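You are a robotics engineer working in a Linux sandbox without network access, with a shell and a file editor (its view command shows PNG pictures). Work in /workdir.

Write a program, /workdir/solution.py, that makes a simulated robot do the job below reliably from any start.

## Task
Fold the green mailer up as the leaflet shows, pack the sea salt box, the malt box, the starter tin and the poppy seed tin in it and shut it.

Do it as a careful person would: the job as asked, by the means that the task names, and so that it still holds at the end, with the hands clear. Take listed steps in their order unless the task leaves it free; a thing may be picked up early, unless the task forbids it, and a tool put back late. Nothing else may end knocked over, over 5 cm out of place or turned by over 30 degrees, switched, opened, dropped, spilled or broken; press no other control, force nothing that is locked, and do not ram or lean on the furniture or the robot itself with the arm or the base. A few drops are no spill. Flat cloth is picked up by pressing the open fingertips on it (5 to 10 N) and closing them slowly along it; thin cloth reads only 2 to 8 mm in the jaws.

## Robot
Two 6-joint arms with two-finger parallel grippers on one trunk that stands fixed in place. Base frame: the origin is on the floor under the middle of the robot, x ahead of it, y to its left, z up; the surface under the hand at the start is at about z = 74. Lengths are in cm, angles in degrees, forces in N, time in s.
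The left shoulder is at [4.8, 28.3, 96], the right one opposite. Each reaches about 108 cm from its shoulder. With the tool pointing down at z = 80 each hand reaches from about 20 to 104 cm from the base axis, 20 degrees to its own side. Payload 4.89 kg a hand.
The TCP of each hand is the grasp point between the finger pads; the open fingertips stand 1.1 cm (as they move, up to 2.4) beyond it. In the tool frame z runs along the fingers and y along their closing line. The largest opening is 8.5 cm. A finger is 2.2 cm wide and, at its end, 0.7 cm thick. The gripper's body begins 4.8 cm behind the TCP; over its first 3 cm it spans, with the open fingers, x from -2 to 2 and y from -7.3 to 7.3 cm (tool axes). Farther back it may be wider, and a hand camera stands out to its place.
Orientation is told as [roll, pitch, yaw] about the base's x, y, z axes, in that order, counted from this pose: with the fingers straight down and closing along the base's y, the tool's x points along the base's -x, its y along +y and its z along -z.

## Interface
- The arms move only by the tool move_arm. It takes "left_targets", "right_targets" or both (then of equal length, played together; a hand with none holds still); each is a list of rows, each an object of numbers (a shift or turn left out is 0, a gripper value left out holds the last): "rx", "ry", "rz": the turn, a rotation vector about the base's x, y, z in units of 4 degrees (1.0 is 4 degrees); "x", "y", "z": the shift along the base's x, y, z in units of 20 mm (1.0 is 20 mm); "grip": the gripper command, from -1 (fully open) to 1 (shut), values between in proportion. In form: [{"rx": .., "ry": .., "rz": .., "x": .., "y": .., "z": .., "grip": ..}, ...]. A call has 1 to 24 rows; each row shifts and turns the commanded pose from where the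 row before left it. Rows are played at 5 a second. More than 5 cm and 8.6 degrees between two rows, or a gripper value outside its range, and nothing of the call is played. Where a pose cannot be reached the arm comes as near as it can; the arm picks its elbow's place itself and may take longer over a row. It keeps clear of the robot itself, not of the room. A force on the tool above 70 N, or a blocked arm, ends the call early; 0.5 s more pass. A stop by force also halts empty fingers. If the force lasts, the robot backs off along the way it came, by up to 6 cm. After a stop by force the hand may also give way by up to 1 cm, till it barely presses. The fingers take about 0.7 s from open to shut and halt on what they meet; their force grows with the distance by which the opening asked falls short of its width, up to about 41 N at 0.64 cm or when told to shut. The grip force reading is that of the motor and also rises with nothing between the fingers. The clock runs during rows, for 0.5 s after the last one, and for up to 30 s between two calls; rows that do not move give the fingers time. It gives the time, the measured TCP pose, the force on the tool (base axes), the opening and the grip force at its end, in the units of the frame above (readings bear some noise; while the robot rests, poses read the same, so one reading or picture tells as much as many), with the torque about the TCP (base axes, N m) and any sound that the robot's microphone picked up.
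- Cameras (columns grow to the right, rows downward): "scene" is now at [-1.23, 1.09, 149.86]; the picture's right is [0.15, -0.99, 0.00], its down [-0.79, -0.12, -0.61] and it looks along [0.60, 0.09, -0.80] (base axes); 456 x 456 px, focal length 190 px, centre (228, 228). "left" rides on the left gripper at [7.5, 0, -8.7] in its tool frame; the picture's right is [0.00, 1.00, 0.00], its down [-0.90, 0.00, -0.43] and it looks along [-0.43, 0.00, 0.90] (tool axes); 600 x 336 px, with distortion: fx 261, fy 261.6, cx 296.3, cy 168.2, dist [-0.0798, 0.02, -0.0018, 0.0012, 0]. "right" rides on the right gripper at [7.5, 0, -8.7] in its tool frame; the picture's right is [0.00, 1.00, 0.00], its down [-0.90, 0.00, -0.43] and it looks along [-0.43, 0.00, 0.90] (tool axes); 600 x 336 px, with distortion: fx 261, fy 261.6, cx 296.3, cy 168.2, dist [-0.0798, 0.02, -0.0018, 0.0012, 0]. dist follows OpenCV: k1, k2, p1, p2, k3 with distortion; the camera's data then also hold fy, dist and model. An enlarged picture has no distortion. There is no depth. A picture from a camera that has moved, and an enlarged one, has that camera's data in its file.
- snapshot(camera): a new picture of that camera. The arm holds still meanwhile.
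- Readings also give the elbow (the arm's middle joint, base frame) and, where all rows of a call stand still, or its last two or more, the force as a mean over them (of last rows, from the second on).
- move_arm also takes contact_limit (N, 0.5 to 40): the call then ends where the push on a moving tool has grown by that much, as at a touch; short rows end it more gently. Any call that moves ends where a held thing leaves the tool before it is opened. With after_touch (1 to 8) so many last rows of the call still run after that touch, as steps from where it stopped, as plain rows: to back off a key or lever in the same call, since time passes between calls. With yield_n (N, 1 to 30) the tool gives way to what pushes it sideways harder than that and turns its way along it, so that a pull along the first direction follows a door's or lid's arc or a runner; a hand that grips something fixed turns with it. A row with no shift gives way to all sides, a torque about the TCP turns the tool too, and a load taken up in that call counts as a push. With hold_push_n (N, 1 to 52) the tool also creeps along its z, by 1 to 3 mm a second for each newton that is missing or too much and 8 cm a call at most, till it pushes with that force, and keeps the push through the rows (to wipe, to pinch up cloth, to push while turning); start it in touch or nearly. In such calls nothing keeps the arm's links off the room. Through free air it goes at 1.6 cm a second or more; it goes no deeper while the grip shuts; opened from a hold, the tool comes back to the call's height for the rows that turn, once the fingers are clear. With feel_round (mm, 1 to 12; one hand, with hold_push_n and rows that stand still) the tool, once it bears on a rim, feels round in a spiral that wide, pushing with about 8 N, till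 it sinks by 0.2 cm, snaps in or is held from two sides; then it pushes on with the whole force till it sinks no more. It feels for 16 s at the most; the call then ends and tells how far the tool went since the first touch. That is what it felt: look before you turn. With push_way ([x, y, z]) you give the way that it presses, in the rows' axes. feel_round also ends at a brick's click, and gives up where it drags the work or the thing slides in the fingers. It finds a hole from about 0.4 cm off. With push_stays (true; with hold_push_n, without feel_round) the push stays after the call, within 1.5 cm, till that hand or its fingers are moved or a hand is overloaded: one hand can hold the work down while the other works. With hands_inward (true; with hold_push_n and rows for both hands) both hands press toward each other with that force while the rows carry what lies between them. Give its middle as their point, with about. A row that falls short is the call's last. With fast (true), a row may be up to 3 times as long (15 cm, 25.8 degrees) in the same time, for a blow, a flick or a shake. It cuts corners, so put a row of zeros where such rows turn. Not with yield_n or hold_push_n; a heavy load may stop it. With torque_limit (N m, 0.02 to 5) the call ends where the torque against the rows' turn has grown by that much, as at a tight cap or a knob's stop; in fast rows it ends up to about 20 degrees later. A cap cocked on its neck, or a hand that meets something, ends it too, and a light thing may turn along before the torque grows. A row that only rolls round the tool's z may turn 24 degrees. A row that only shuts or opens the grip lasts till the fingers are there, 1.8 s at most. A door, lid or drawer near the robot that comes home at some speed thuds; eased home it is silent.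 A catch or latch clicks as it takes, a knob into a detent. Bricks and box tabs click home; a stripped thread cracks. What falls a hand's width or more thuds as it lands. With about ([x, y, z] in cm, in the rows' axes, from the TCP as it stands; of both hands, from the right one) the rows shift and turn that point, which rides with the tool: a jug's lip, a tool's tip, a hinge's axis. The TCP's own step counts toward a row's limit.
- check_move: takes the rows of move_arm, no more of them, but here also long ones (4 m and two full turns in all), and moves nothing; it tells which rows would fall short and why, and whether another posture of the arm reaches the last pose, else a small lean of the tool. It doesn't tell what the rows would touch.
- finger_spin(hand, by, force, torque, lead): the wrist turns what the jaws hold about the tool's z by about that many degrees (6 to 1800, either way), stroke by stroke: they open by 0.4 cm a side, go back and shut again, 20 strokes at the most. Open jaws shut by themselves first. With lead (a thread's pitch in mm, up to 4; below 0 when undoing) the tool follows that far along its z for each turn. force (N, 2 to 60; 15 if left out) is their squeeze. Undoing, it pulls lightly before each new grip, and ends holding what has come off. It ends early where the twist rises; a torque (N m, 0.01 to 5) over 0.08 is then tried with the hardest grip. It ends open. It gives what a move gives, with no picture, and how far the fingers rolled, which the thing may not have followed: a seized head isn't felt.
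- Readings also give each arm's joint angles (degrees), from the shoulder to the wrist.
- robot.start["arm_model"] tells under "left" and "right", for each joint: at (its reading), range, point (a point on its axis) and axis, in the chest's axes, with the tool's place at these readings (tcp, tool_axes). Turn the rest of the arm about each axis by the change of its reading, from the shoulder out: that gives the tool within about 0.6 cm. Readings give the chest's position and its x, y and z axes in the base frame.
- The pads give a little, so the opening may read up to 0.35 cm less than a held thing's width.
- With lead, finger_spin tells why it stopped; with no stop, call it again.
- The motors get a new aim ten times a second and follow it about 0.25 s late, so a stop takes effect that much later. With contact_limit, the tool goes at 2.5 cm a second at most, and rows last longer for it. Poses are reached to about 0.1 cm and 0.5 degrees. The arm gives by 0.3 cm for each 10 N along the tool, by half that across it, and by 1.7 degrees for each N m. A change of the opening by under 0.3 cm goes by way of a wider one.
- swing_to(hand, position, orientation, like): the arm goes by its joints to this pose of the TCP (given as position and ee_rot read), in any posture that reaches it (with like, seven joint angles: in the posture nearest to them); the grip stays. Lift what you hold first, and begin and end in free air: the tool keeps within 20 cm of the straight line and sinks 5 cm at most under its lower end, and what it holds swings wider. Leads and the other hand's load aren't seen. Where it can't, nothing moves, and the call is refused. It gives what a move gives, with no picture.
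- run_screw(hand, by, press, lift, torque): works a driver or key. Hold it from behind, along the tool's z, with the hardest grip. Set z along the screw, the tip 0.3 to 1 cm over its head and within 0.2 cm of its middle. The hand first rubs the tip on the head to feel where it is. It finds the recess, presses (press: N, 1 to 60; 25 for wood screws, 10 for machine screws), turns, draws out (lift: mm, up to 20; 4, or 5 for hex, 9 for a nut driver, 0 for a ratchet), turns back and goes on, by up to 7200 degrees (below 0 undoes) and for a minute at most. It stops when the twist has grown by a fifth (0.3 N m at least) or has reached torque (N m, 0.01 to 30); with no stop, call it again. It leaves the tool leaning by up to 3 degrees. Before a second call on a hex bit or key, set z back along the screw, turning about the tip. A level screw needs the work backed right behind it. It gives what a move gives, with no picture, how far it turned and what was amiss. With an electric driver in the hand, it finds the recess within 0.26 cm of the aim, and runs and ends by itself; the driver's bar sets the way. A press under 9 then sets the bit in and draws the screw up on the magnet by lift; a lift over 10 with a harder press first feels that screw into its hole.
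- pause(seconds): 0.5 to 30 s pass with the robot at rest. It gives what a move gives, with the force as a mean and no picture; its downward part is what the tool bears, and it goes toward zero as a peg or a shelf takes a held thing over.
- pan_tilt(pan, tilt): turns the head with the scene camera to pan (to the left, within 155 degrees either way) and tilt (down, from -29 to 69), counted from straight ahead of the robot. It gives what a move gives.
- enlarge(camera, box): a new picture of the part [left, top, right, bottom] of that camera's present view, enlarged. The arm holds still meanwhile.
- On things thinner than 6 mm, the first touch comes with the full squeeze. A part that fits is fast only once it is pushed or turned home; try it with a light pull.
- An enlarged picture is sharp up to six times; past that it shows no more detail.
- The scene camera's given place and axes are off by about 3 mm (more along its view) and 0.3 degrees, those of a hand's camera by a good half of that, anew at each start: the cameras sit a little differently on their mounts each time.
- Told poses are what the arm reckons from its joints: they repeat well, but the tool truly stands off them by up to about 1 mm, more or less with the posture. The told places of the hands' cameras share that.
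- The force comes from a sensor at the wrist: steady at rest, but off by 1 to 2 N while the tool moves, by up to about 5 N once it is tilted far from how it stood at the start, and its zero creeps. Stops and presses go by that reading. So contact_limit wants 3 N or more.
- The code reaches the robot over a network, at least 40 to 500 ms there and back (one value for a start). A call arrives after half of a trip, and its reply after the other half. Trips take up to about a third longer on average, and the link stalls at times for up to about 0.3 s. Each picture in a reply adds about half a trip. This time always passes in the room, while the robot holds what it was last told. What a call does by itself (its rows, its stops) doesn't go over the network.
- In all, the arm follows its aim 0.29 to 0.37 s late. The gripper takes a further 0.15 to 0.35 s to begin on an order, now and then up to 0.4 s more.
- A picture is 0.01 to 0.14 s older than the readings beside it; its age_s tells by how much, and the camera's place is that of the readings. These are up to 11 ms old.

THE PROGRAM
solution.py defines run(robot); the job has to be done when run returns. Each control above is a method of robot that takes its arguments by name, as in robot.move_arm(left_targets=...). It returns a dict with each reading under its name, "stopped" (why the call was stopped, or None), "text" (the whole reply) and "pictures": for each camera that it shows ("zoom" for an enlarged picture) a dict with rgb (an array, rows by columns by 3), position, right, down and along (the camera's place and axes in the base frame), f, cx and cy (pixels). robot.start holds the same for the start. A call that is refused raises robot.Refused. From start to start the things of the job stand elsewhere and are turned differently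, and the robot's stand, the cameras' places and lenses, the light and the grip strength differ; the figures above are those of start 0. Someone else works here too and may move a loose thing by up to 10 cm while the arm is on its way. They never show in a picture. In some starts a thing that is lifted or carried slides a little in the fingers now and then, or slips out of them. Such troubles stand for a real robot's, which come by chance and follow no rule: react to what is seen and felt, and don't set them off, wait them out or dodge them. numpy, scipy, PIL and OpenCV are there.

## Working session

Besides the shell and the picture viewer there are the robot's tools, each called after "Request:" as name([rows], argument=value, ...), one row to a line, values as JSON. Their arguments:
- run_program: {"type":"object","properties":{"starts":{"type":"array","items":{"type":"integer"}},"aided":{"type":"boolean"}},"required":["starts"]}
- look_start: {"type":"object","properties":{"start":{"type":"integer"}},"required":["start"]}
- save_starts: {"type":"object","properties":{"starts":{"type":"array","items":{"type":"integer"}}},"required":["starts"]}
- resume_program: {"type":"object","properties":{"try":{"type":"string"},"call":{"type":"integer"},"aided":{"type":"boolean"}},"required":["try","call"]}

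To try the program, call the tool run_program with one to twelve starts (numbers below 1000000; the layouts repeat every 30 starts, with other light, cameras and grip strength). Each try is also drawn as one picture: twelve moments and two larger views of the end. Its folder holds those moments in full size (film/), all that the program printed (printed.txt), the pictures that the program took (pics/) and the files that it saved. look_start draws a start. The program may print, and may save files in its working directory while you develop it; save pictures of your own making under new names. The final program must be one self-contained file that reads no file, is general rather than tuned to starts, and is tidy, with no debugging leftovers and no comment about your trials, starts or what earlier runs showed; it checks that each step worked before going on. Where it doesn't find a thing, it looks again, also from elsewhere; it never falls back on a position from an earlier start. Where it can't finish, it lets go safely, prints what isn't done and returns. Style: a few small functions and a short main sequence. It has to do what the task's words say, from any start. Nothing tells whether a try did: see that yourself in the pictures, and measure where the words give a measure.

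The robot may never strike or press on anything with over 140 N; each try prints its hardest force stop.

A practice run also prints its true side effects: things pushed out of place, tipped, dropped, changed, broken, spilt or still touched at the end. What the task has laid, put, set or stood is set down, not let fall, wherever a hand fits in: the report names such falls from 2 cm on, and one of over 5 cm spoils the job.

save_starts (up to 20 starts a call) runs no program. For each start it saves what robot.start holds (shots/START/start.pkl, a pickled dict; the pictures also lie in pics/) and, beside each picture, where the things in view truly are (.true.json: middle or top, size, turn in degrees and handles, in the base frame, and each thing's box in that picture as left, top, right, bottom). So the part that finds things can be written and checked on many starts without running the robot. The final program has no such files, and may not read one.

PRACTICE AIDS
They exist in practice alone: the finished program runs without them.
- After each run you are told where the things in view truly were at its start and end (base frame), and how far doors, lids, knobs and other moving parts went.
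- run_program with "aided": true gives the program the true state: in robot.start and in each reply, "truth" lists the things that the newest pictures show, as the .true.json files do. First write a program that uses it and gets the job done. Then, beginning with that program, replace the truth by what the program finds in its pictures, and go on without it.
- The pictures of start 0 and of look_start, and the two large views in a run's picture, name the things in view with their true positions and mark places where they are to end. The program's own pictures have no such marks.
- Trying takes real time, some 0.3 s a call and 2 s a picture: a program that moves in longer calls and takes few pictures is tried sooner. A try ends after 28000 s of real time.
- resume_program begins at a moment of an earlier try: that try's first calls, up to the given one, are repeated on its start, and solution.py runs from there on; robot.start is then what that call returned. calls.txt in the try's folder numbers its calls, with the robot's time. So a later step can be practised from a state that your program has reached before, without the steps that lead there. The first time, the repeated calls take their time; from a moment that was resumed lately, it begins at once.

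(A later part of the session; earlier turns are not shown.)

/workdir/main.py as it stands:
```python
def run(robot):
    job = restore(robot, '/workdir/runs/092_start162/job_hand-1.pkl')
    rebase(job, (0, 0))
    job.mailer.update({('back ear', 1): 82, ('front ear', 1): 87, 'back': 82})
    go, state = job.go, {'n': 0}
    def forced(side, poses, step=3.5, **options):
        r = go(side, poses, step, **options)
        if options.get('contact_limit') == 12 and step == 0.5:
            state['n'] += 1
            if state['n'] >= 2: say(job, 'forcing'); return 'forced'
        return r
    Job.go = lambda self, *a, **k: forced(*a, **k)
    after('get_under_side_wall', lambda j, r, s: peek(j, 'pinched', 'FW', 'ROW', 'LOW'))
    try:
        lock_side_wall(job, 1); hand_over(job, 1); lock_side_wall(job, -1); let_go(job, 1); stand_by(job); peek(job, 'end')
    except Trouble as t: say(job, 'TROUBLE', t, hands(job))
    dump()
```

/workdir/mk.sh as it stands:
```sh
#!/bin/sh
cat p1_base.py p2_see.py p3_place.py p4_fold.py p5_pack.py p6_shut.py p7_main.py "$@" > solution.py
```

```bash
cd /workdir && cat p4_fold.py p5_pack.py p6_shut.py p7_main.py
```

```text
# ---------------------------------------------------------------- folding the tray

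def hand(side, swing=0, out=0, ahead=0):
    """A hand's orientation: the camera swung toward its own side, the wrist leaning out and toward the lid."""
    return tool(side * swing - 90, side * out, ahead)


def stand_by(job, sides=HAND):
    """Take the hands out to the sides of the mailer."""
    job.move({side: [[vec(27 * side, -8, 14), hand(side), 0]] for side in sides})


def observe(job, *folds):
    """Find the mailer's place anew, and the angles of the named folds."""
    picture = job.look(job.to_robot(vec(0, 5, 4)), 26)
    mailer = job.mailer
    for _ in range(2):
        mailer = fit_mailer(picture, mailer, POSE, span=12)[0]
        for fold in folds:
            least = -44 if 'ear' in fold[0] else 56 if fold == 'back' and 'front' in mailer else 0
            mailer[fold] = find_fold(picture, mailer, fold, range(least, 125, 4))
        mailer, found = fit_mailer(picture, mailer, {**POSE, **dict.fromkeys(folds, 8)}, span=6)
        if found > 130:
            job.mailer = mailer
            job.take_frame(mailer)
            return [mailer[fold] for fold in folds]
        picture = job.look(job.to_robot(vec(0, 5, 4)), 36)
        mailer = search_mailer(picture, job.mailer, np.arange(-45, 46, 3))
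        check(mailer, 'the mailer is not found')
    raise Trouble('the mailer is not folded as it should be')


def behind_back_wall(side, angle, radius=19, u=5.8):
    axes = hand(side, blend(angle, (10, 90), (0, 90)), blend(angle, (20, 70, 120, 160), (60, 48, 15, 10)),
                blend(angle, (20, 90, 120, 160), (-4, 12, 15, 5)))
    cos, sin = cos_sin(angle)
    return against((side * u, 5.4 + radius * cos, HALF_CARD + radius * sin), (0, sin, -cos), axes)


def raise_back_wall(job, side):
    """Tip the blank over the table's edge to get a finger under its flap; then hold the base and lift the flap."""
    spot, pressing = vec(-3 * side, -11.2, 0), hand(-side, out=10)
    x, y, _ = job.to_robot(spot)
    depth = 0.21 * (edge_x(job, y) - x) - 2 * HALF_CARD
    job.move({-side: [[spot + (0, 0, 6), pressing, 0], spot + (0, 0, 1)],
              side: [[vec(14 * side, 23.7, 8), behind_back_wall(side, 0)[1], 0], vec(11 * side, 23.7, 2.4)]})
    job.go(-side, [against(spot - (0, 0, depth), (0, 0, 1), pressing, gap=0)], 0.3)
    job.go(side, [vec(5.8 * side, 23.7, 2.4)], 2)
    job.go(-side, [spot + (0, 0, 1), spot + (0, 0, 5), [vec(-side, -0.5, 6), hand(-side, ahead=-38), 8],
                   vec(-side, -0.5, 2.6)], 2)
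    job.hold_down(-side, 14)
    job.mailer['back'] = 10
    observe(job)
    job.go(side, [behind_back_wall(side, angle) for angle in (*range(15, 116, 5), *range(105, 44, -10))], 2)
    job.stop_holding(-side)
    job.move({side: [job.tip(side) + (16 * side, 0, 0)], -side: [job.tip(-side) + (0, -4, 4)]})
    job.mailer['back'] = 62


def crease_back_wall(job, side, beyond):
    """Fold the back wall forward far enough that it springs back to upright."""
    def near_hinge(angle):
        return behind_back_wall(side, angle, 5.2, 0)

    start = int(job.mailer['back']) - 17
    point, axes, _ = behind_back_wall(side, start)
    job.move({-side: [[vec(-17.5 * side, 0, 6), hand(-side, 90, 30), 6.5], vec(-17.5 * side, 0, 1.9)],
              side: [[point + (16 * side, 0, 0), axes, 0], point]})
    job.hold_down(-side, 18)
    job.go(side, [behind_back_wall(side, angle, u=blend(angle, (100, 120), (5.8, 0)))
                  for angle in (*range(start, 121, 5), 125)] + [near_hinge(122), near_hinge(135)], 2)
    job.go(side, [near_hinge(angle) for angle in range(140, 171, 5)], 0.25, contact_limit=8)
    job.go(side, [job.tip(side) + (0, -0.5, -1.3)], 0.25, yielding=True)
    for _ in range(14):
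        _, v, z = job.tip(side, measured=True) - (0, 5.3, HALF_CARD)
        if np.degrees(np.arctan2(z, v) + np.arcsin(0.46 / np.hypot(z, v))) > beyond:
            break
        job.go(side, [job.tip(side) + (0, -0.1, -0.28), STILL], 0.15, yielding=True)
    job.go(side, [*map(near_hinge, range(150, 119, -10)), behind_back_wall(side, 120, u=0),
                  *(behind_back_wall(side, angle) for angle in (100, 85, 70))], 2)
    job.go(side, [job.tip(side) + (16 * side, 0, 0)])
    job.stop_holding(-side)
    job.mailer.update({'back': 95, ('back ear', -1): -37, ('back ear', 1): -37})


def fold_back_wall(job):
    side, beyond = 1 if job.mailer['y'] <= 0 else -1, 158
    for _ in range(6):
        if job.mailer.get('back', 0) < 35:
            raise_back_wall(job, side)
        else:
            crease_back_wall(job, side, beyond)
            beyond += 3
        stand_by(job)
        if observe(job, 'back')[0] > 86:
            return
        if job.mailer['back'] < 8:
            place_blank(job)
    raise Trouble('the back wall does not stay up')


def outside_front_wall(angle, radius=4.8):
    axes, (cos, sin) = hand(1, out=10, ahead=blend(angle, (60, 120), (-30, -15))), cos_sin(angle)
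    return [vec(5, -5.4 - radius * cos - 0.15 * sin, HALF_CARD + radius * sin - 0.15 * cos) + 1.1 * axes[:, 0], axes, 0]


def pinch(job, side, thickness):
    job.grip(side, 0)
    check(thickness - 0.2 < job.width(side) < thickness + 0.4, 'the fingers missed the card')


def let_go(job, side):
    job.grip(side, 3, yielding=True)
    job.go(side, [job.drawn_back(side, 7)])


def pinch_front_wall(job, side):
    """Draw the leaning front wall upright between the jaws, and hold the mailer by it."""
    job.go(side, [vec(16 * side, -8, 12), [vec(6.3 * side, -6.4, 11), hand(side, 90, 10), 6.5], vec(5 * side, -6.4, 3.6)])
    job.go(side, [[vec(5 * side, -5.4, 3.6), None, 1.5], [None, None, 0]], 0.4)
    pinch(job, side, 0.3)


def fold_front_wall(job):
    """Lift the overhanging front wall from below, crease it and draw the mailer on to the table by it."""
    job.move({-1: [[vec(-15, -3, 6), hand(-1, 0, 25, -16), 0], vec(-4, -2, 4), vec(-4, 0.8, 1.9)],
              1: [[vec(5, -15, 6), outside_front_wall(0)[1], 0], vec(5, -15, -2)]})
    job.hold_down(-1, 16)
    angles = *range(-10, 111, 10), 112, *range(105, 44, -10)
    job.go(1, [outside_front_wall(-20, 5), *map(outside_front_wall, angles)], 1.5)
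    job.go(1, [job.tip(1) + (0, -2, 4), vec(9, -8, 12)])
    pinch_front_wall(job, 1)
    job.stop_holding(-1)
    job.go(-1, [job.tip(-1) - (0, 1, 0), job.drawn_back(-1, 9) - (3, 1, 0), vec(-22, -2, 12)])
    job.go(1, [job.tip(1) + (0, DRAW_IN, 0)], 1)
    job.mailer['x'], job.mailer['y'], _ = job.to_robot(vec(0, DRAW_IN, 0))
    job.mailer['front'] = 90
    check(observe(job, 'front')[0] > 80, 'the front wall is not up')
    felt = np.clip(job.tip(1, measured=True)[1] + 5.45, -0.5, 0.5)  # the jaws place the wall better than the head does
    job.correction = job.correction[0], job.correction[1] + job.axes[:, 1] * felt
    observe(job)


def behind_ear(side, end, angle):
    if end > 0:
        axes = hand(side, 0, blend(angle, (130, 165), (50, 43)), blend(angle, (0, 60, 110, 165), (10, -10, -12, -28)))
    else:
        axes = hand(side, 0, 50, blend(angle, (0, 70, 130, 165), (-10, 0, 0, 8)))
    (cos, sin), radius = cos_sin(angle), 3.7 if end > 0 else 3.4
    return against((side * (9 + radius * cos), end * (5.4 - radius * sin), 2.1), (side * sin, end * cos, 0), axes)


def fold_ears(job, side):
    """Fold the ears of one side in so far that they spring back to square."""
    for end, ear, start in ((1, ('back ear', side), -40), (-1, ('front ear', side), -10)):
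        for _ in range(3):
            point, axes, _ = behind_ear(side, end, start)
            job.go(side, [[point + (6 * side, 3 * end, 5), axes, 0], point + (2 * side, 2.5 * end, 0),
                          point + (0, 1.5 * end, 0)])
            job.go(side, [behind_ear(side, end, angle) for angle in (*range(start, 161, 10), 169)], 1.5)
            job.go(side, [STILL, *(behind_ear(side, end, angle) for angle in range(155, 64, -15))], 1.5)
            job.go(side, [job.tip(side) + (9 * side, 0, 4)])
            job.mailer[ear] = 85
            if observe(job, 'back', ear)[1] > 65:
                break
        else:
            raise Trouble(f'the {HAND[side]} {ear[0]} does not stay in')


def under_side_wall(side, angle):
    axes, (cos, sin) = hand(side, 0, blend(angle, (0, 90), (45, 40)), blend(angle, (30, 90), (0, -10))), cos_sin(angle)
    return against((side * (9.33 + 11.2 * cos), 0, HALF_CARD + 11.2 * sin), (side * sin, 0, -cos), axes)


def straighten_back_wall(job, side):
    """Push the lid forward if it leans back, as the ear then stands too high for the side wall to go over."""
    if observe(job, 'back')[0] > 88:
        return
    beside, behind = vec(22 * side, 10.5, 11.5), vec(11.5 * side, 10.5, 11.5)
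    job.go(side, [[vec(22 * side, 0, 9), hand(side, 0, 45), 0], beside, behind])
    job.go(side, [vec(11.5 * side, 5.2, 11.5), STILL], 1)
    job.go(side, [behind, beside, vec(22 * side, 0, 9)])
    job.mailer['back'] = 90


def get_under_side_wall(job, side):
    """Tip the mailer with the other hand, so that a finger gets under the side wall."""
    point, axes = job.tip(-side), job.orientation(-side)
    tipping, edge = turn(y=-7 * side), vec((-9.5 if job.mailer.get(('outer', -side)) else -22) * side, 0, 0)
    job.move({-side: [[edge + tipping @ (point - edge), tipping @ axes]],
              side: [[vec(25.5 * side, 0, 6), hand(side, 0, 45), 0]]}, 1.5)
    job.go(side, [vec(24.5 * side, 0, 1)], 1.5)
    job.go(side, [vec(20.5 * side, 0, 1)], 0.5, contact_limit=6)
    if job.go(-side, [[point, axes]], 0.5, contact_limit=12):  # the front wall has slid in the jaws
        job.go(-side, [[None, None, 0.5], STILL, STILL, [point, axes]], 0.5)
        pinch(job, -side, 0.3)


def raise_side_wall(job, side):
    """Stand the side wall up on a finger, with the back wall upright beside it."""
    is_up = False
    for _ in range(6):
        straighten_back_wall(job, side)
        if not is_up:
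            get_under_side_wall(job, side)
        job.go(side, [under_side_wall(side, angle) for angle in (*range(30 if is_up else 10, 91, 10), 95)], 1)
        job.mailer['outer', side] = 90
        back, outer = observe(job, 'back', ('outer', side))
        is_up = outer > 75
        if is_up and back > 85:
            return
    check(is_up, f'the {HAND[side]} wall did not come up')


def astride(side, inner, outer):
    """The pose with one fingertip at each of two points (u, z) across a side wall."""
    (u, z), (across, drop) = np.add(inner, outer) / 2, np.subtract(outer, inner) * (1, -1)
    axes = turn(x=10) @ hand(side, 0, np.degrees(np.arctan2(drop, across)))
    return [vec(side * u, 0, z), axes, np.hypot(across, drop) - 0.7]


ROLL = (((7.3, 11.15), (11.3, 7.8)), ((5.3, 9.55), (10, 5.5)), ((4.3, 7.05), (9.85, 4.2)), ((4.3, 4), (9.85, 2.6)),
        ((5.5, 1.8), (9.85, 1.5)), ((6.6, 0.9), (9.85, 0.9)), ((7.5, 0.85), (9.85, 0.85)), ((8.15, 0.85), (9.85, 0.85)))
ROLL_AGAIN = (((10, 12), (16, 7)), ((9, 10), (14.5, 4)), ((6, 9.5), (11, 5)), *ROLL[1:])


def roll_side_wall(job, side, stages):
    """Roll the inner wall down over the ears between the jaws, and squeeze it home."""
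    job.go(side, [pose for tips in stages for pose in (astride(side, *tips), STILL)], 0.6, yielding=True)
    job.go(side, [[None, None, 0], *[STILL] * 4], yielding=True)
    let_go(job, side)


def sprung_open(job, side):
    """Whether the side wall is seen to slant outward."""
    job.go(side, [job.tip(side) + (0, 0, 2), [vec(22 * side, 0, 11), hand(side, 0, 45), 0]])
    u, v = np.meshgrid(np.arange(11.5, 13, 0.2), np.arange(-4, 1, 0.5))
    return shows_card(job.look(job.origin, 20), job.to_robot(np.stack([side * u, v, u - 9], -1))).mean() > 0.5


def press_wall_top(job, side, v):
    job.go(side, [[vec(8.9 * side, v, 10), hand(side, ahead=-10), 0], vec(8.9 * side, v, 7.3)])
    job.go(side, [vec(8.9 * side, v, 5.5)], 0.2, contact_limit=12)
    job.go(side, [vec(8.9 * side, v, 9)])


def lock_side_wall(job, side):
    """Raise a side wall, roll it in and press on it till both tabs have clicked."""
    raise_side_wall(job, side)
    job.clicks = 0
    for stages in (ROLL, *[ROLL_AGAIN] * 5):
        roll_side_wall(job, side, stages)
        if sprung_open(job, side):
            job.mailer['outer', side], job.clicks = 48, 0
            straighten_back_wall(job, side)
            continue
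        for v in (-0.5, 1):
            press_wall_top(job, side, v)
            if job.clicks >= 2:
                job.mailer.update({('outer', side): 90, ('top', side): 81, ('inner', side): 98})
                return
    raise Trouble(f'the tabs of the {HAND[side]} wall did not lock')


def hand_over(job, side):
    """Pass the front wall to the hand of this side."""
    pinch_front_wall(job, side)
    let_go(job, -side)
    job.go(-side, [vec(-20 * side, -6, 12)])
    observe(job)


def fold_side_walls(job):
    fold_ears(job, -1)
    hand_over(job, -1)
    fold_ears(job, 1)
    lock_side_wall(job, 1)
    hand_over(job, 1)
    lock_side_wall(job, -1)
    let_go(job, 1)
    stand_by(job)
    check(min(observe(job, 'back', 'front', ('outer', -1), ('outer', 1))) > 75, 'the walls do not stand')


# ---------------------------------------------------------------- packing

def choose_slot(job, side, good):
    """The lowest place in the tray where a thing stands firmly and the fingers have room."""
    v, u = np.mgrid[-6:6:0.1, -9:9:0.1]
    heights = np.full(u.shape, 2 * HALF_CARD)
    for corners in job.packed:
        heights = np.maximum(heights, corners[:, 2].max() * draw(u.shape, [hull((corners[:, :2] + (9, 6)) * 10)]))

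    def area(across, along):
        return np.ones((int(10 * along) | 1, int(10 * across) | 1))

    length, width, _ = good.size
    level = np.maximum(cv2.dilate(heights, area(width + 0.3, length + 0.3)),
                       cv2.dilate(heights, area(width + 2.6, 2.4)) - 0.3)
    unsteady = cv2.erode(heights, area(1.6, 1.6)) < level - 0.4
    cramped = (abs(u) > np.where(level < 1, 2.85, 3.35)) | (abs(v - 0.4) > 1.5)
    best = (level + 1.5 * unsteady + 99 * cramped - 0.1 * abs(u) - 0.01 * side * u + 0.3 * abs(v - 0.4)).argmin()
    return vec(u.flat[best], v.flat[best], level.flat[best])


def carry_in(job, side, grasp, slot):
    """Take the held thing low over the table, then over the side wall and down. False if it is lost before the wall."""
    _, lean, width = grasp
    stopped = travel(job, side, [vec(17 * side, -1, CARRY_HEIGHT), leaning(-90, lean), 0], carrying=True)
    if stopped or job.width(side) < width - 1:
        return False
    point = slot + (0, 0, GRIP_HEIGHT)
    over_the_wall = [vec(17 * side, -1, 8), vec(slot[0], slot[1] - 0.6, 8), point + (0, -0.1, 0.9)]
    if not job.go(side, over_the_wall, 2.5, carrying=True):
        put_down(job, side, point, width)
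    return True


def in_tray(job, good):
    return good is not None and np.all(abs(job.to_mailer(good.centre)) < (8, 5, 5))


def find_in_tray(job, side, name):
    """Look into the tray for a thing, from one place after another."""
    job.go(side, [np.maximum(job.tip(side), (-99, -99, 10))])
    for u, v in ((2, 0.5), (0, 3)):
        job.go(side, [[vec(side * u, v, 11), leaning(-90, 8), 8.5]])
        picture = job.look_from(side)
        seen = [find_good(picture, name, TABLE + level, job.to_robot(vec(0, 0, level)), 9) for level in (0.3, 2.2)]
        seen = [good for good in seen if in_tray(job, good)]
        if seen:
            return min(seen, key=lambda good: good.misfit)
    return None


def pack_good(job, name):
    """Bring a thing into the tray, and return it as it is seen to lie there."""
    for _ in range(8):
        job.park()
        observe(job)
        survey(job, [name])
        if in_tray(job, job.goods[name]):
            return job.goods[name]
        side = side_of(job, name)
        grasp = pick_up(job, side, name)
        good, inside = job.goods[name], None
        if grasp and not suits_tray(good, *grasp[1:]):
            set_aside(job, side, name, grasp, area_round(job.mailer, (19, 20, 8)))
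        elif grasp and carry_in(job, side, grasp, choose_slot(job, side, good)):
            inside = find_in_tray(job, side, name)
        travel(job, side, [vec(27 * side, -8, 14), hand(side), 0])
        if inside:
            return inside
    raise Trouble(f'the {name} could not be packed')


def pack_goods(job):
    """Stand the boxes on the tray's floor and the tins on the boxes."""
    for name in COLOURS:
        good = pack_good(job, name)
        job.packed.append(job.to_mailer(good.corners))
        del job.goods[name]


# ---------------------------------------------------------------- shutting

def on_lid(tilt, u, inward, along):
    """A point given from the lid's hinge, when the lid leans forward by tilt."""
    return vec(u, 5.95, 6.22) + turn(x=tilt) @ (0, -inward, along)


def round_lid(side, u, inner, outer, along, tilt=-5):
    """The pose with one fingertip before the lid and one behind it, coming in from the side.

    The hand is kept steep, so that the forearm stays clear of the table when the lid comes down.
    """
    return [on_lid(tilt, side * u, (inner + outer) / 2, along), turn(x=tilt) @ hand(side, 90, 43), max(0, inner - outer)]


def behind_wing(side, angle):
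    """One finger turns the wing in, while the other goes behind the lid to squeeze against."""
    (cos, sin), radius = cos_sin(angle), blend(angle, (100, 170), (3.6, 2.8))
    inner = radius * sin - 0.2 * cos - blend(angle, (80, 100), (0.7, 0))
    outer = blend(angle, (40, 75, 120, 160), (min(inner, 1.5), -1, -0.8, -0.15))
    return round_lid(side, 8.2 + radius * cos + blend(angle, (0, 60), (0, 0.75)) + 0.15 * sin, inner, outer, 5.7)


def fold_wing(job, side, beyond):
    point, axes, _ = behind_wing(side, -10)
    job.go(side, [[point + (7 * side, 0, 4), axes, 0], point + (4 * side, 2, 2), point + (0, 1.5, 0)])
    job.go(side, [behind_wing(side, angle) for angle in range(-10, beyond + 1, 10)], 1.2)


def fold_wings(job):
    """Fold both wings in, and keep hold of the lid and its right wing."""
    job.go(-1, [[vec(-24, 2, 22), hand(-1, 90, 45), 5], round_lid(-1, 13, 2.5, -2.5, 14.5),
                round_lid(-1, 5.2, 2.5, -2.5, 6.8)])
    pinch(job, -1, 0.3)
    fold_wing(job, 1, 170)
    pinch(job, 1, 0.7)
    job.grip(-1, 4)
    job.go(-1, [job.drawn_back(-1, 11)])
    fold_wing(job, -1, 160)
    job.go(-1, [behind_wing(-1, angle) for angle in range(160, 74, -10)], 1.2)
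    job.go(-1, [job.drawn_back(-1, 6)])
    job.mailer.update({('wing', -1): 88, ('wing', 1): 172})
    check(observe(job, ('wing', -1))[0] > 75, 'the left wing does not stay in')


def behind_flap(tilt, angle):
    (cos, sin), radius = cos_sin(tilt + angle), blend(angle, (60, 104), (3.8, 3))
    axes = hand(-1, 0, 25, blend(tilt + angle, (50, 160), (-5, -35)))
    return against(on_lid(tilt, 4.5, 0, 10.45) + radius * vec(0, -sin, cos), (0, cos, sin), axes)


def behind_lid(tilt):
    cos, sin = cos_sin(tilt)
    return against(on_lid(tilt, -1, 0, 8.5), (0, cos, sin), hand(-1, 0, 25, -5))


def tuck_flap(job):
    """Lower the lid with one hand while the other steers the flap in behind the front wall."""
    def holding(tilt):
        return round_lid(1, 6.2, 0.55, -0.15, 5.7, tilt)[:2]

    job.go(1, [holding(tilt) for tilt in range(0, 51, 10)], 1)
    point, axes, _ = behind_flap(50, -10)
    job.go(-1, [[vec(-20, -2, 22), axes, 0], point + (0, 1, 3), point])
    job.go(-1, [behind_flap(50, angle) for angle in (*range(0, 121, 10), 125)], 1)
    tilts = range(53, 66, 3)
    job.move({-1: [behind_flap(tilt, 125) for tilt in tilts], 1: [holding(tilt) for tilt in tilts]}, 1)
    job.go(-1, [job.tip(-1) + (0, -2.5, 1), job.tip(-1) + (0, -2, 5.5), behind_lid(52), behind_lid(64)], 1.5)
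    job.grip(1, 1.6)
    job.go(1, [job.drawn_back(1, 9)], 1.5)


def lid_gap(job):
    """How far the lid's front stands above the walls, seen from the side between the open jaws."""
    job.go(1, [[vec(24, -1, 12), hand(1, 90, 45), 8.5], vec(22, -1, 5)])
    picture = job.look_from(1)
    job.go(1, [vec(24, -1, 12)])
    v, z = np.meshgrid(np.arange(-4.5, -2.5, 0.1), np.arange(4, 16, 0.1))
    green = shows_card(picture, job.to_robot(np.stack([0 * v + 8.2, v, z], -1))).mean(1) > 0.5
    check(green[:15].any(), 'the shut mailer is not seen')
    return z[green].max() - 6.6


def shut_lid(job):
    tuck_flap(job)
    for force in (6, 9, 12):
        job.go(-1, [behind_lid(tilt) for tilt in range(66, 91, 3)], 1)
        job.go(-1, [job.tip(-1) - (0, 0, 1.5)], 0.2, contact_limit=force)
        job.go(-1, [job.tip(-1) + (0, 0, 5)], 0.5)
        stand_by(job)
        job.mailer.update({'back': 90, 'front': 85, 'lid': 91, 'flap': 88, ('wing', 1): 100})
        observe(job)
        if lid_gap(job) < 0.6:
            return stand_by(job)
        job.go(-1, [vec(-18, 0, 20), behind_lid(30)])
    raise Trouble('the lid does not stay shut')


# ---------------------------------------------------------------- the job

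def withdraw(job):
    """Set down whatever is carried, let go and take the hands away."""
    for side in sorted(HAND, key=job.width, reverse=True):
        with suppress(Trouble, job.robot.Refused):
            job.sync()
            if job.opening[side] == 0 and job.width(side) > 1.5:
                job.go(side, [job.tip(side) * (1, 1, 0)], 0.4, carrying=True, contact_limit=4)
            if job.width(side) > 0.15:
                job.grip(side, min(job.width(side) + 1.5, 8.5), yielding=True)
            away = job.drawn_back(side, 9)
            job.go(side, [away, np.maximum(away, (-99, -99, 22))], 2, yielding=True)


STEPS = {
    "find the mailer and the table's edge": calibrate,
    'place the flat mailer': place_blank,
    'raise the back wall': fold_back_wall,
    'raise the front wall': fold_front_wall,
    'fold the ears in and lock the side walls': fold_side_walls,
    'pack the goods': pack_goods,
    'fold the wings in': fold_wings,
    'shut the lid': shut_lid,
}


def run(robot):
    job = Job(robot)
    for done, step in enumerate(STEPS.values()):
        try:
            step(job)
        except (Trouble, robot.Refused) as trouble:
            withdraw(job)
            print(f'Not done: {", ".join(list(STEPS)[done:])} ({trouble}).')
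            return
    print('The mailer is folded, packed and shut.')
```

```bash
cd /workdir && cat pdev.py; echo ------; cat main_std.py
```

```text
# ================================================================ development only
import functools, pickle, builtins
def print(*a, **k):
    with open('log.txt', 'a') as f: builtins.print(*a, **k, file=f)
    if 'TROUBLE' in str(a) or 'ALL DONE' in str(a): builtins.print(*a)
def _f(a, n=1): return '[' + ' '.join(f'{x:.{n}f}' for x in np.ravel(a)) + ']'
TRUTH = {}
_ab = lambda n: 'LID' if n == 'lid' else ''.join(w[0] for w in n.split()).upper()
class Spy:
    def __init__(s, r): s.r = r; s.start = r.start; s.Refused = r.Refused; s.n = 0; s.clock = 0
    def __getattr__(s, k):
        def call(**kw):
            out = getattr(s.r, k)(**kw); s.n += 1; s.clock = out.get('clock', s.clock)
            for t in out.get('truth') or []: TRUTH[t['name'].replace('green mailer ', '')] = t
            if k == 'move_arm' and ('short' in out['text'] or 'reach' in out['text']): print('   text:', [l[:260] for l in out['text'].split('\n') if 'short' in l or 'reach' in l])
            st = out.get('stopped')
            if st and 'as much as was asked' not in st: print('   stop:', st.replace('; the commanded pose is now the measured one', '')[:150])
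            return out
        return call
def say(job, tag, *more):
    print(f'{job.robot.clock:.0f}s #{job.robot.n}', tag, *more)
def hands(job):
    return ' '.join(f"{HAND[s][0]}{_f(job.tip(s, True))} F{_f(job.force(s), 0)} w{job.width(s):.1f}" for s in HAND)
def truth(job):
    m = TRUTH.get('green mailer')
    if not m or not job.mailer: return ''
    e = (vec(job.mailer['x'], job.mailer['y'], 0) - m['centre']) @ job.axes
    return f"err {_f(e[:2], 2)} {wrap(job.mailer['yaw'] - m['yaw']):.1f} | " + ' '.join(f"{_ab(n)}={t['now']:.0f}" for n, t in sorted(TRUTH.items()) if 'now' in t and abs(t['now']) > 1.5 and 'stamp' not in n)
def pose_of(m): return _f([m['x'], m['y'], m['yaw']])
def after(name, text):
    f = globals().get(name)
    if f is None: return
    def g(job, *a, **k):
        r = f(job, *a, **k); t = text(job, r, *a)
        if t is not None: say(job, name, t)
        return r
    globals()[name] = g
def good_err(job, n):
    g = job.goods[n]; t = TRUTH.get(n)
    return f"{n[:4]}{_f(g.centre[:2], 0)}m{g.misfit:.2f}" + (f" e{_f((g.centre - t['centre'])[:2])}" if t else '') + ('!' if g.size[2] > 2 else '')
after('calibrate', lambda j, r: f"edge {_f(j.edge, 2)} corr {_f(j.correction[0] @ (75, 0, 0) + j.correction[1] - (75, 0, 0), 2)}")
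after('choose_goal', lambda j, r: pose_of(r) + ' from ' + pose_of(j.mailer) + ' ' + truth(j) + ' '.join(good_err(j, n) for n in j.goods))
after('slide_blank', lambda j, r, c, p: f"{_f(np.array(c)[:, :2], 0)} from {pose_of(j.mailer)} to {pose_of(p[-1])} {hands(j)} {j.reply['stopped'] and 'STOPPED'}")
after('pick_up', lambda j, r, s, n: f"{r and _f(r)} w{j.width(s):.2f} {good_err(j, n)}")
after('put_down', lambda j, r, s, p, w: f"{r} {_f(p)}")
after('place_blank', lambda j, r: pose_of(j.mailer) + ' ' + truth(j))
def _nm(k): return k if isinstance(k, str) else 'LR'[k[1] > 0] + _ab(k[0])
def _true(keys):
    full = lambda k: {'back': 'back wall', 'front': 'front wall', 'flap': 'tuck flap'}.get(k, k) if isinstance(k, str) else HAND[k[1]] + ' ' + {'outer': 'outer wall', 'wing': 'lid wing'}.get(k[0], k[0])
    return [TRUTH.get(full(k), {}).get('now', np.nan) for k in keys]
def _err(job):
    m = TRUTH.get('green mailer')
    if not m: return pose_of(job.mailer)
    e = (vec(job.mailer['x'], job.mailer['y'], 0) - m['centre']) @ job.axes
    return f"{pose_of(job.mailer)} e{_f(e[:2])}{wrap(job.mailer['yaw'] - m['yaw']):.0f}"
after('observe', lambda j, r, *k: _err(j) + ''.join(f' {_nm(a)}={b:.0f}/{c:.0f}' for a, b, c in zip(k, r, _true(k))))
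after('press_wall_top', lambda j, r, s, v: f'clicks {j.clicks}')
after('sprung_open', lambda j, r, *a: f'{r} ' + truth(j))
after('hand_over', lambda j, r, s: save(j, f'hand{s}'))
after('choose_slot', lambda j, r, *a: _f(r))
after('find_in_tray', lambda j, r, s, n: r and f"{_f(j.to_mailer(r.centre))} m{r.misfit:.2f} " + (f"e{_f(r.centre - TRUTH[n]['centre'])}" if n in TRUTH else ''))
after('lid_gap', lambda j, r: f'{r:.2f} ' + truth(j))
def save(job, tag):
    d = {k: v for k, v in job.__dict__.items() if k not in ('robot', 'reply')}
    d['head'] = job.head.__dict__; d['goods'] = {n: g.__dict__ for n, g in job.goods.items()}
    pickle.dump(d, open(f'job_{tag}.pkl', 'wb')); say(job, 'SAVED', tag)
def restore(robot, path):
    def obj(c, d): o = c.__new__(c); o.__dict__.update(d); return o
    job = obj(Job, pickle.load(open(path, 'rb'))); job.robot = Spy(robot); job.reply = robot.start; job.__dict__.setdefault('packed', []); job.__dict__.setdefault('gains', dict.fromkeys(('scene', 'left', 'right'), np.ones(3)))
    job.head = obj(Picture, job.head); job.goods = {n: obj(Good, g) for n, g in job.goods.items()}
    return job
NAMES = [f.__name__ for f in STEPS.values()]
def steps(job, first='calibrate', last='shut_lid'):
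    try:
        for name in NAMES[NAMES.index(first):NAMES.index(last) + 1]:
            globals()[name](job); save(job, name)
        print('ALL DONE', truth(job))
    except (Trouble, job.robot.Refused) as t:
        say(job, 'TROUBLE', t, hands(job)); job.look(job.to_robot(vec(0, 5, 4)), 26); print(truth(job)); withdraw(job)
def peek(job, tag, *only):
    old = dict(TRUTH); job.look(job.to_robot(vec(0, 2, 6)), 24); m = TRUTH['green mailer']
    o = ' '.join(f"{_ab(n)}={t['now']:.1f}" + '?' * (t is old.get(n)) for n, t in sorted(TRUTH.items()) if 'now' in t and (_ab(n) in only or not only and abs(t['now']) > 1.5))
    _, v, z = (vec(*TRUTH.get('lid', m)['centre']) - m['centre']) @ turn(z=m['yaw'])
    say(job, tag, _f(job.to_mailer(vec(*m['centre']))), f"{wrap(m['yaw'] - job.mailer['yaw']):.0f} bw{np.degrees(np.arctan2(z, v - 5.4)):.1f}", o, hands(job), job.clicks or '')
def dump(): builtins.print(open('log.txt').read())
def rebase(job, opening, pose=None):
    job.opening = dict(zip((-1, 1), opening)); job.sync()
    if pose: job.mailer.update(zip(POSE, pose)); job.take_frame(job.mailer)
after('draw_from_walls', lambda j, r, *a: f"{_f(j.to_mailer(r.centre))} {_f(r.size)}")
------
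def run(robot):
    steps(Job(Spy(robot)))
```

```bash
cd /workdir && cp main_std.py main.py && ./mk.sh && python -c "import solution" && wc -l solution.py
```

```text
1464 solution.py
```

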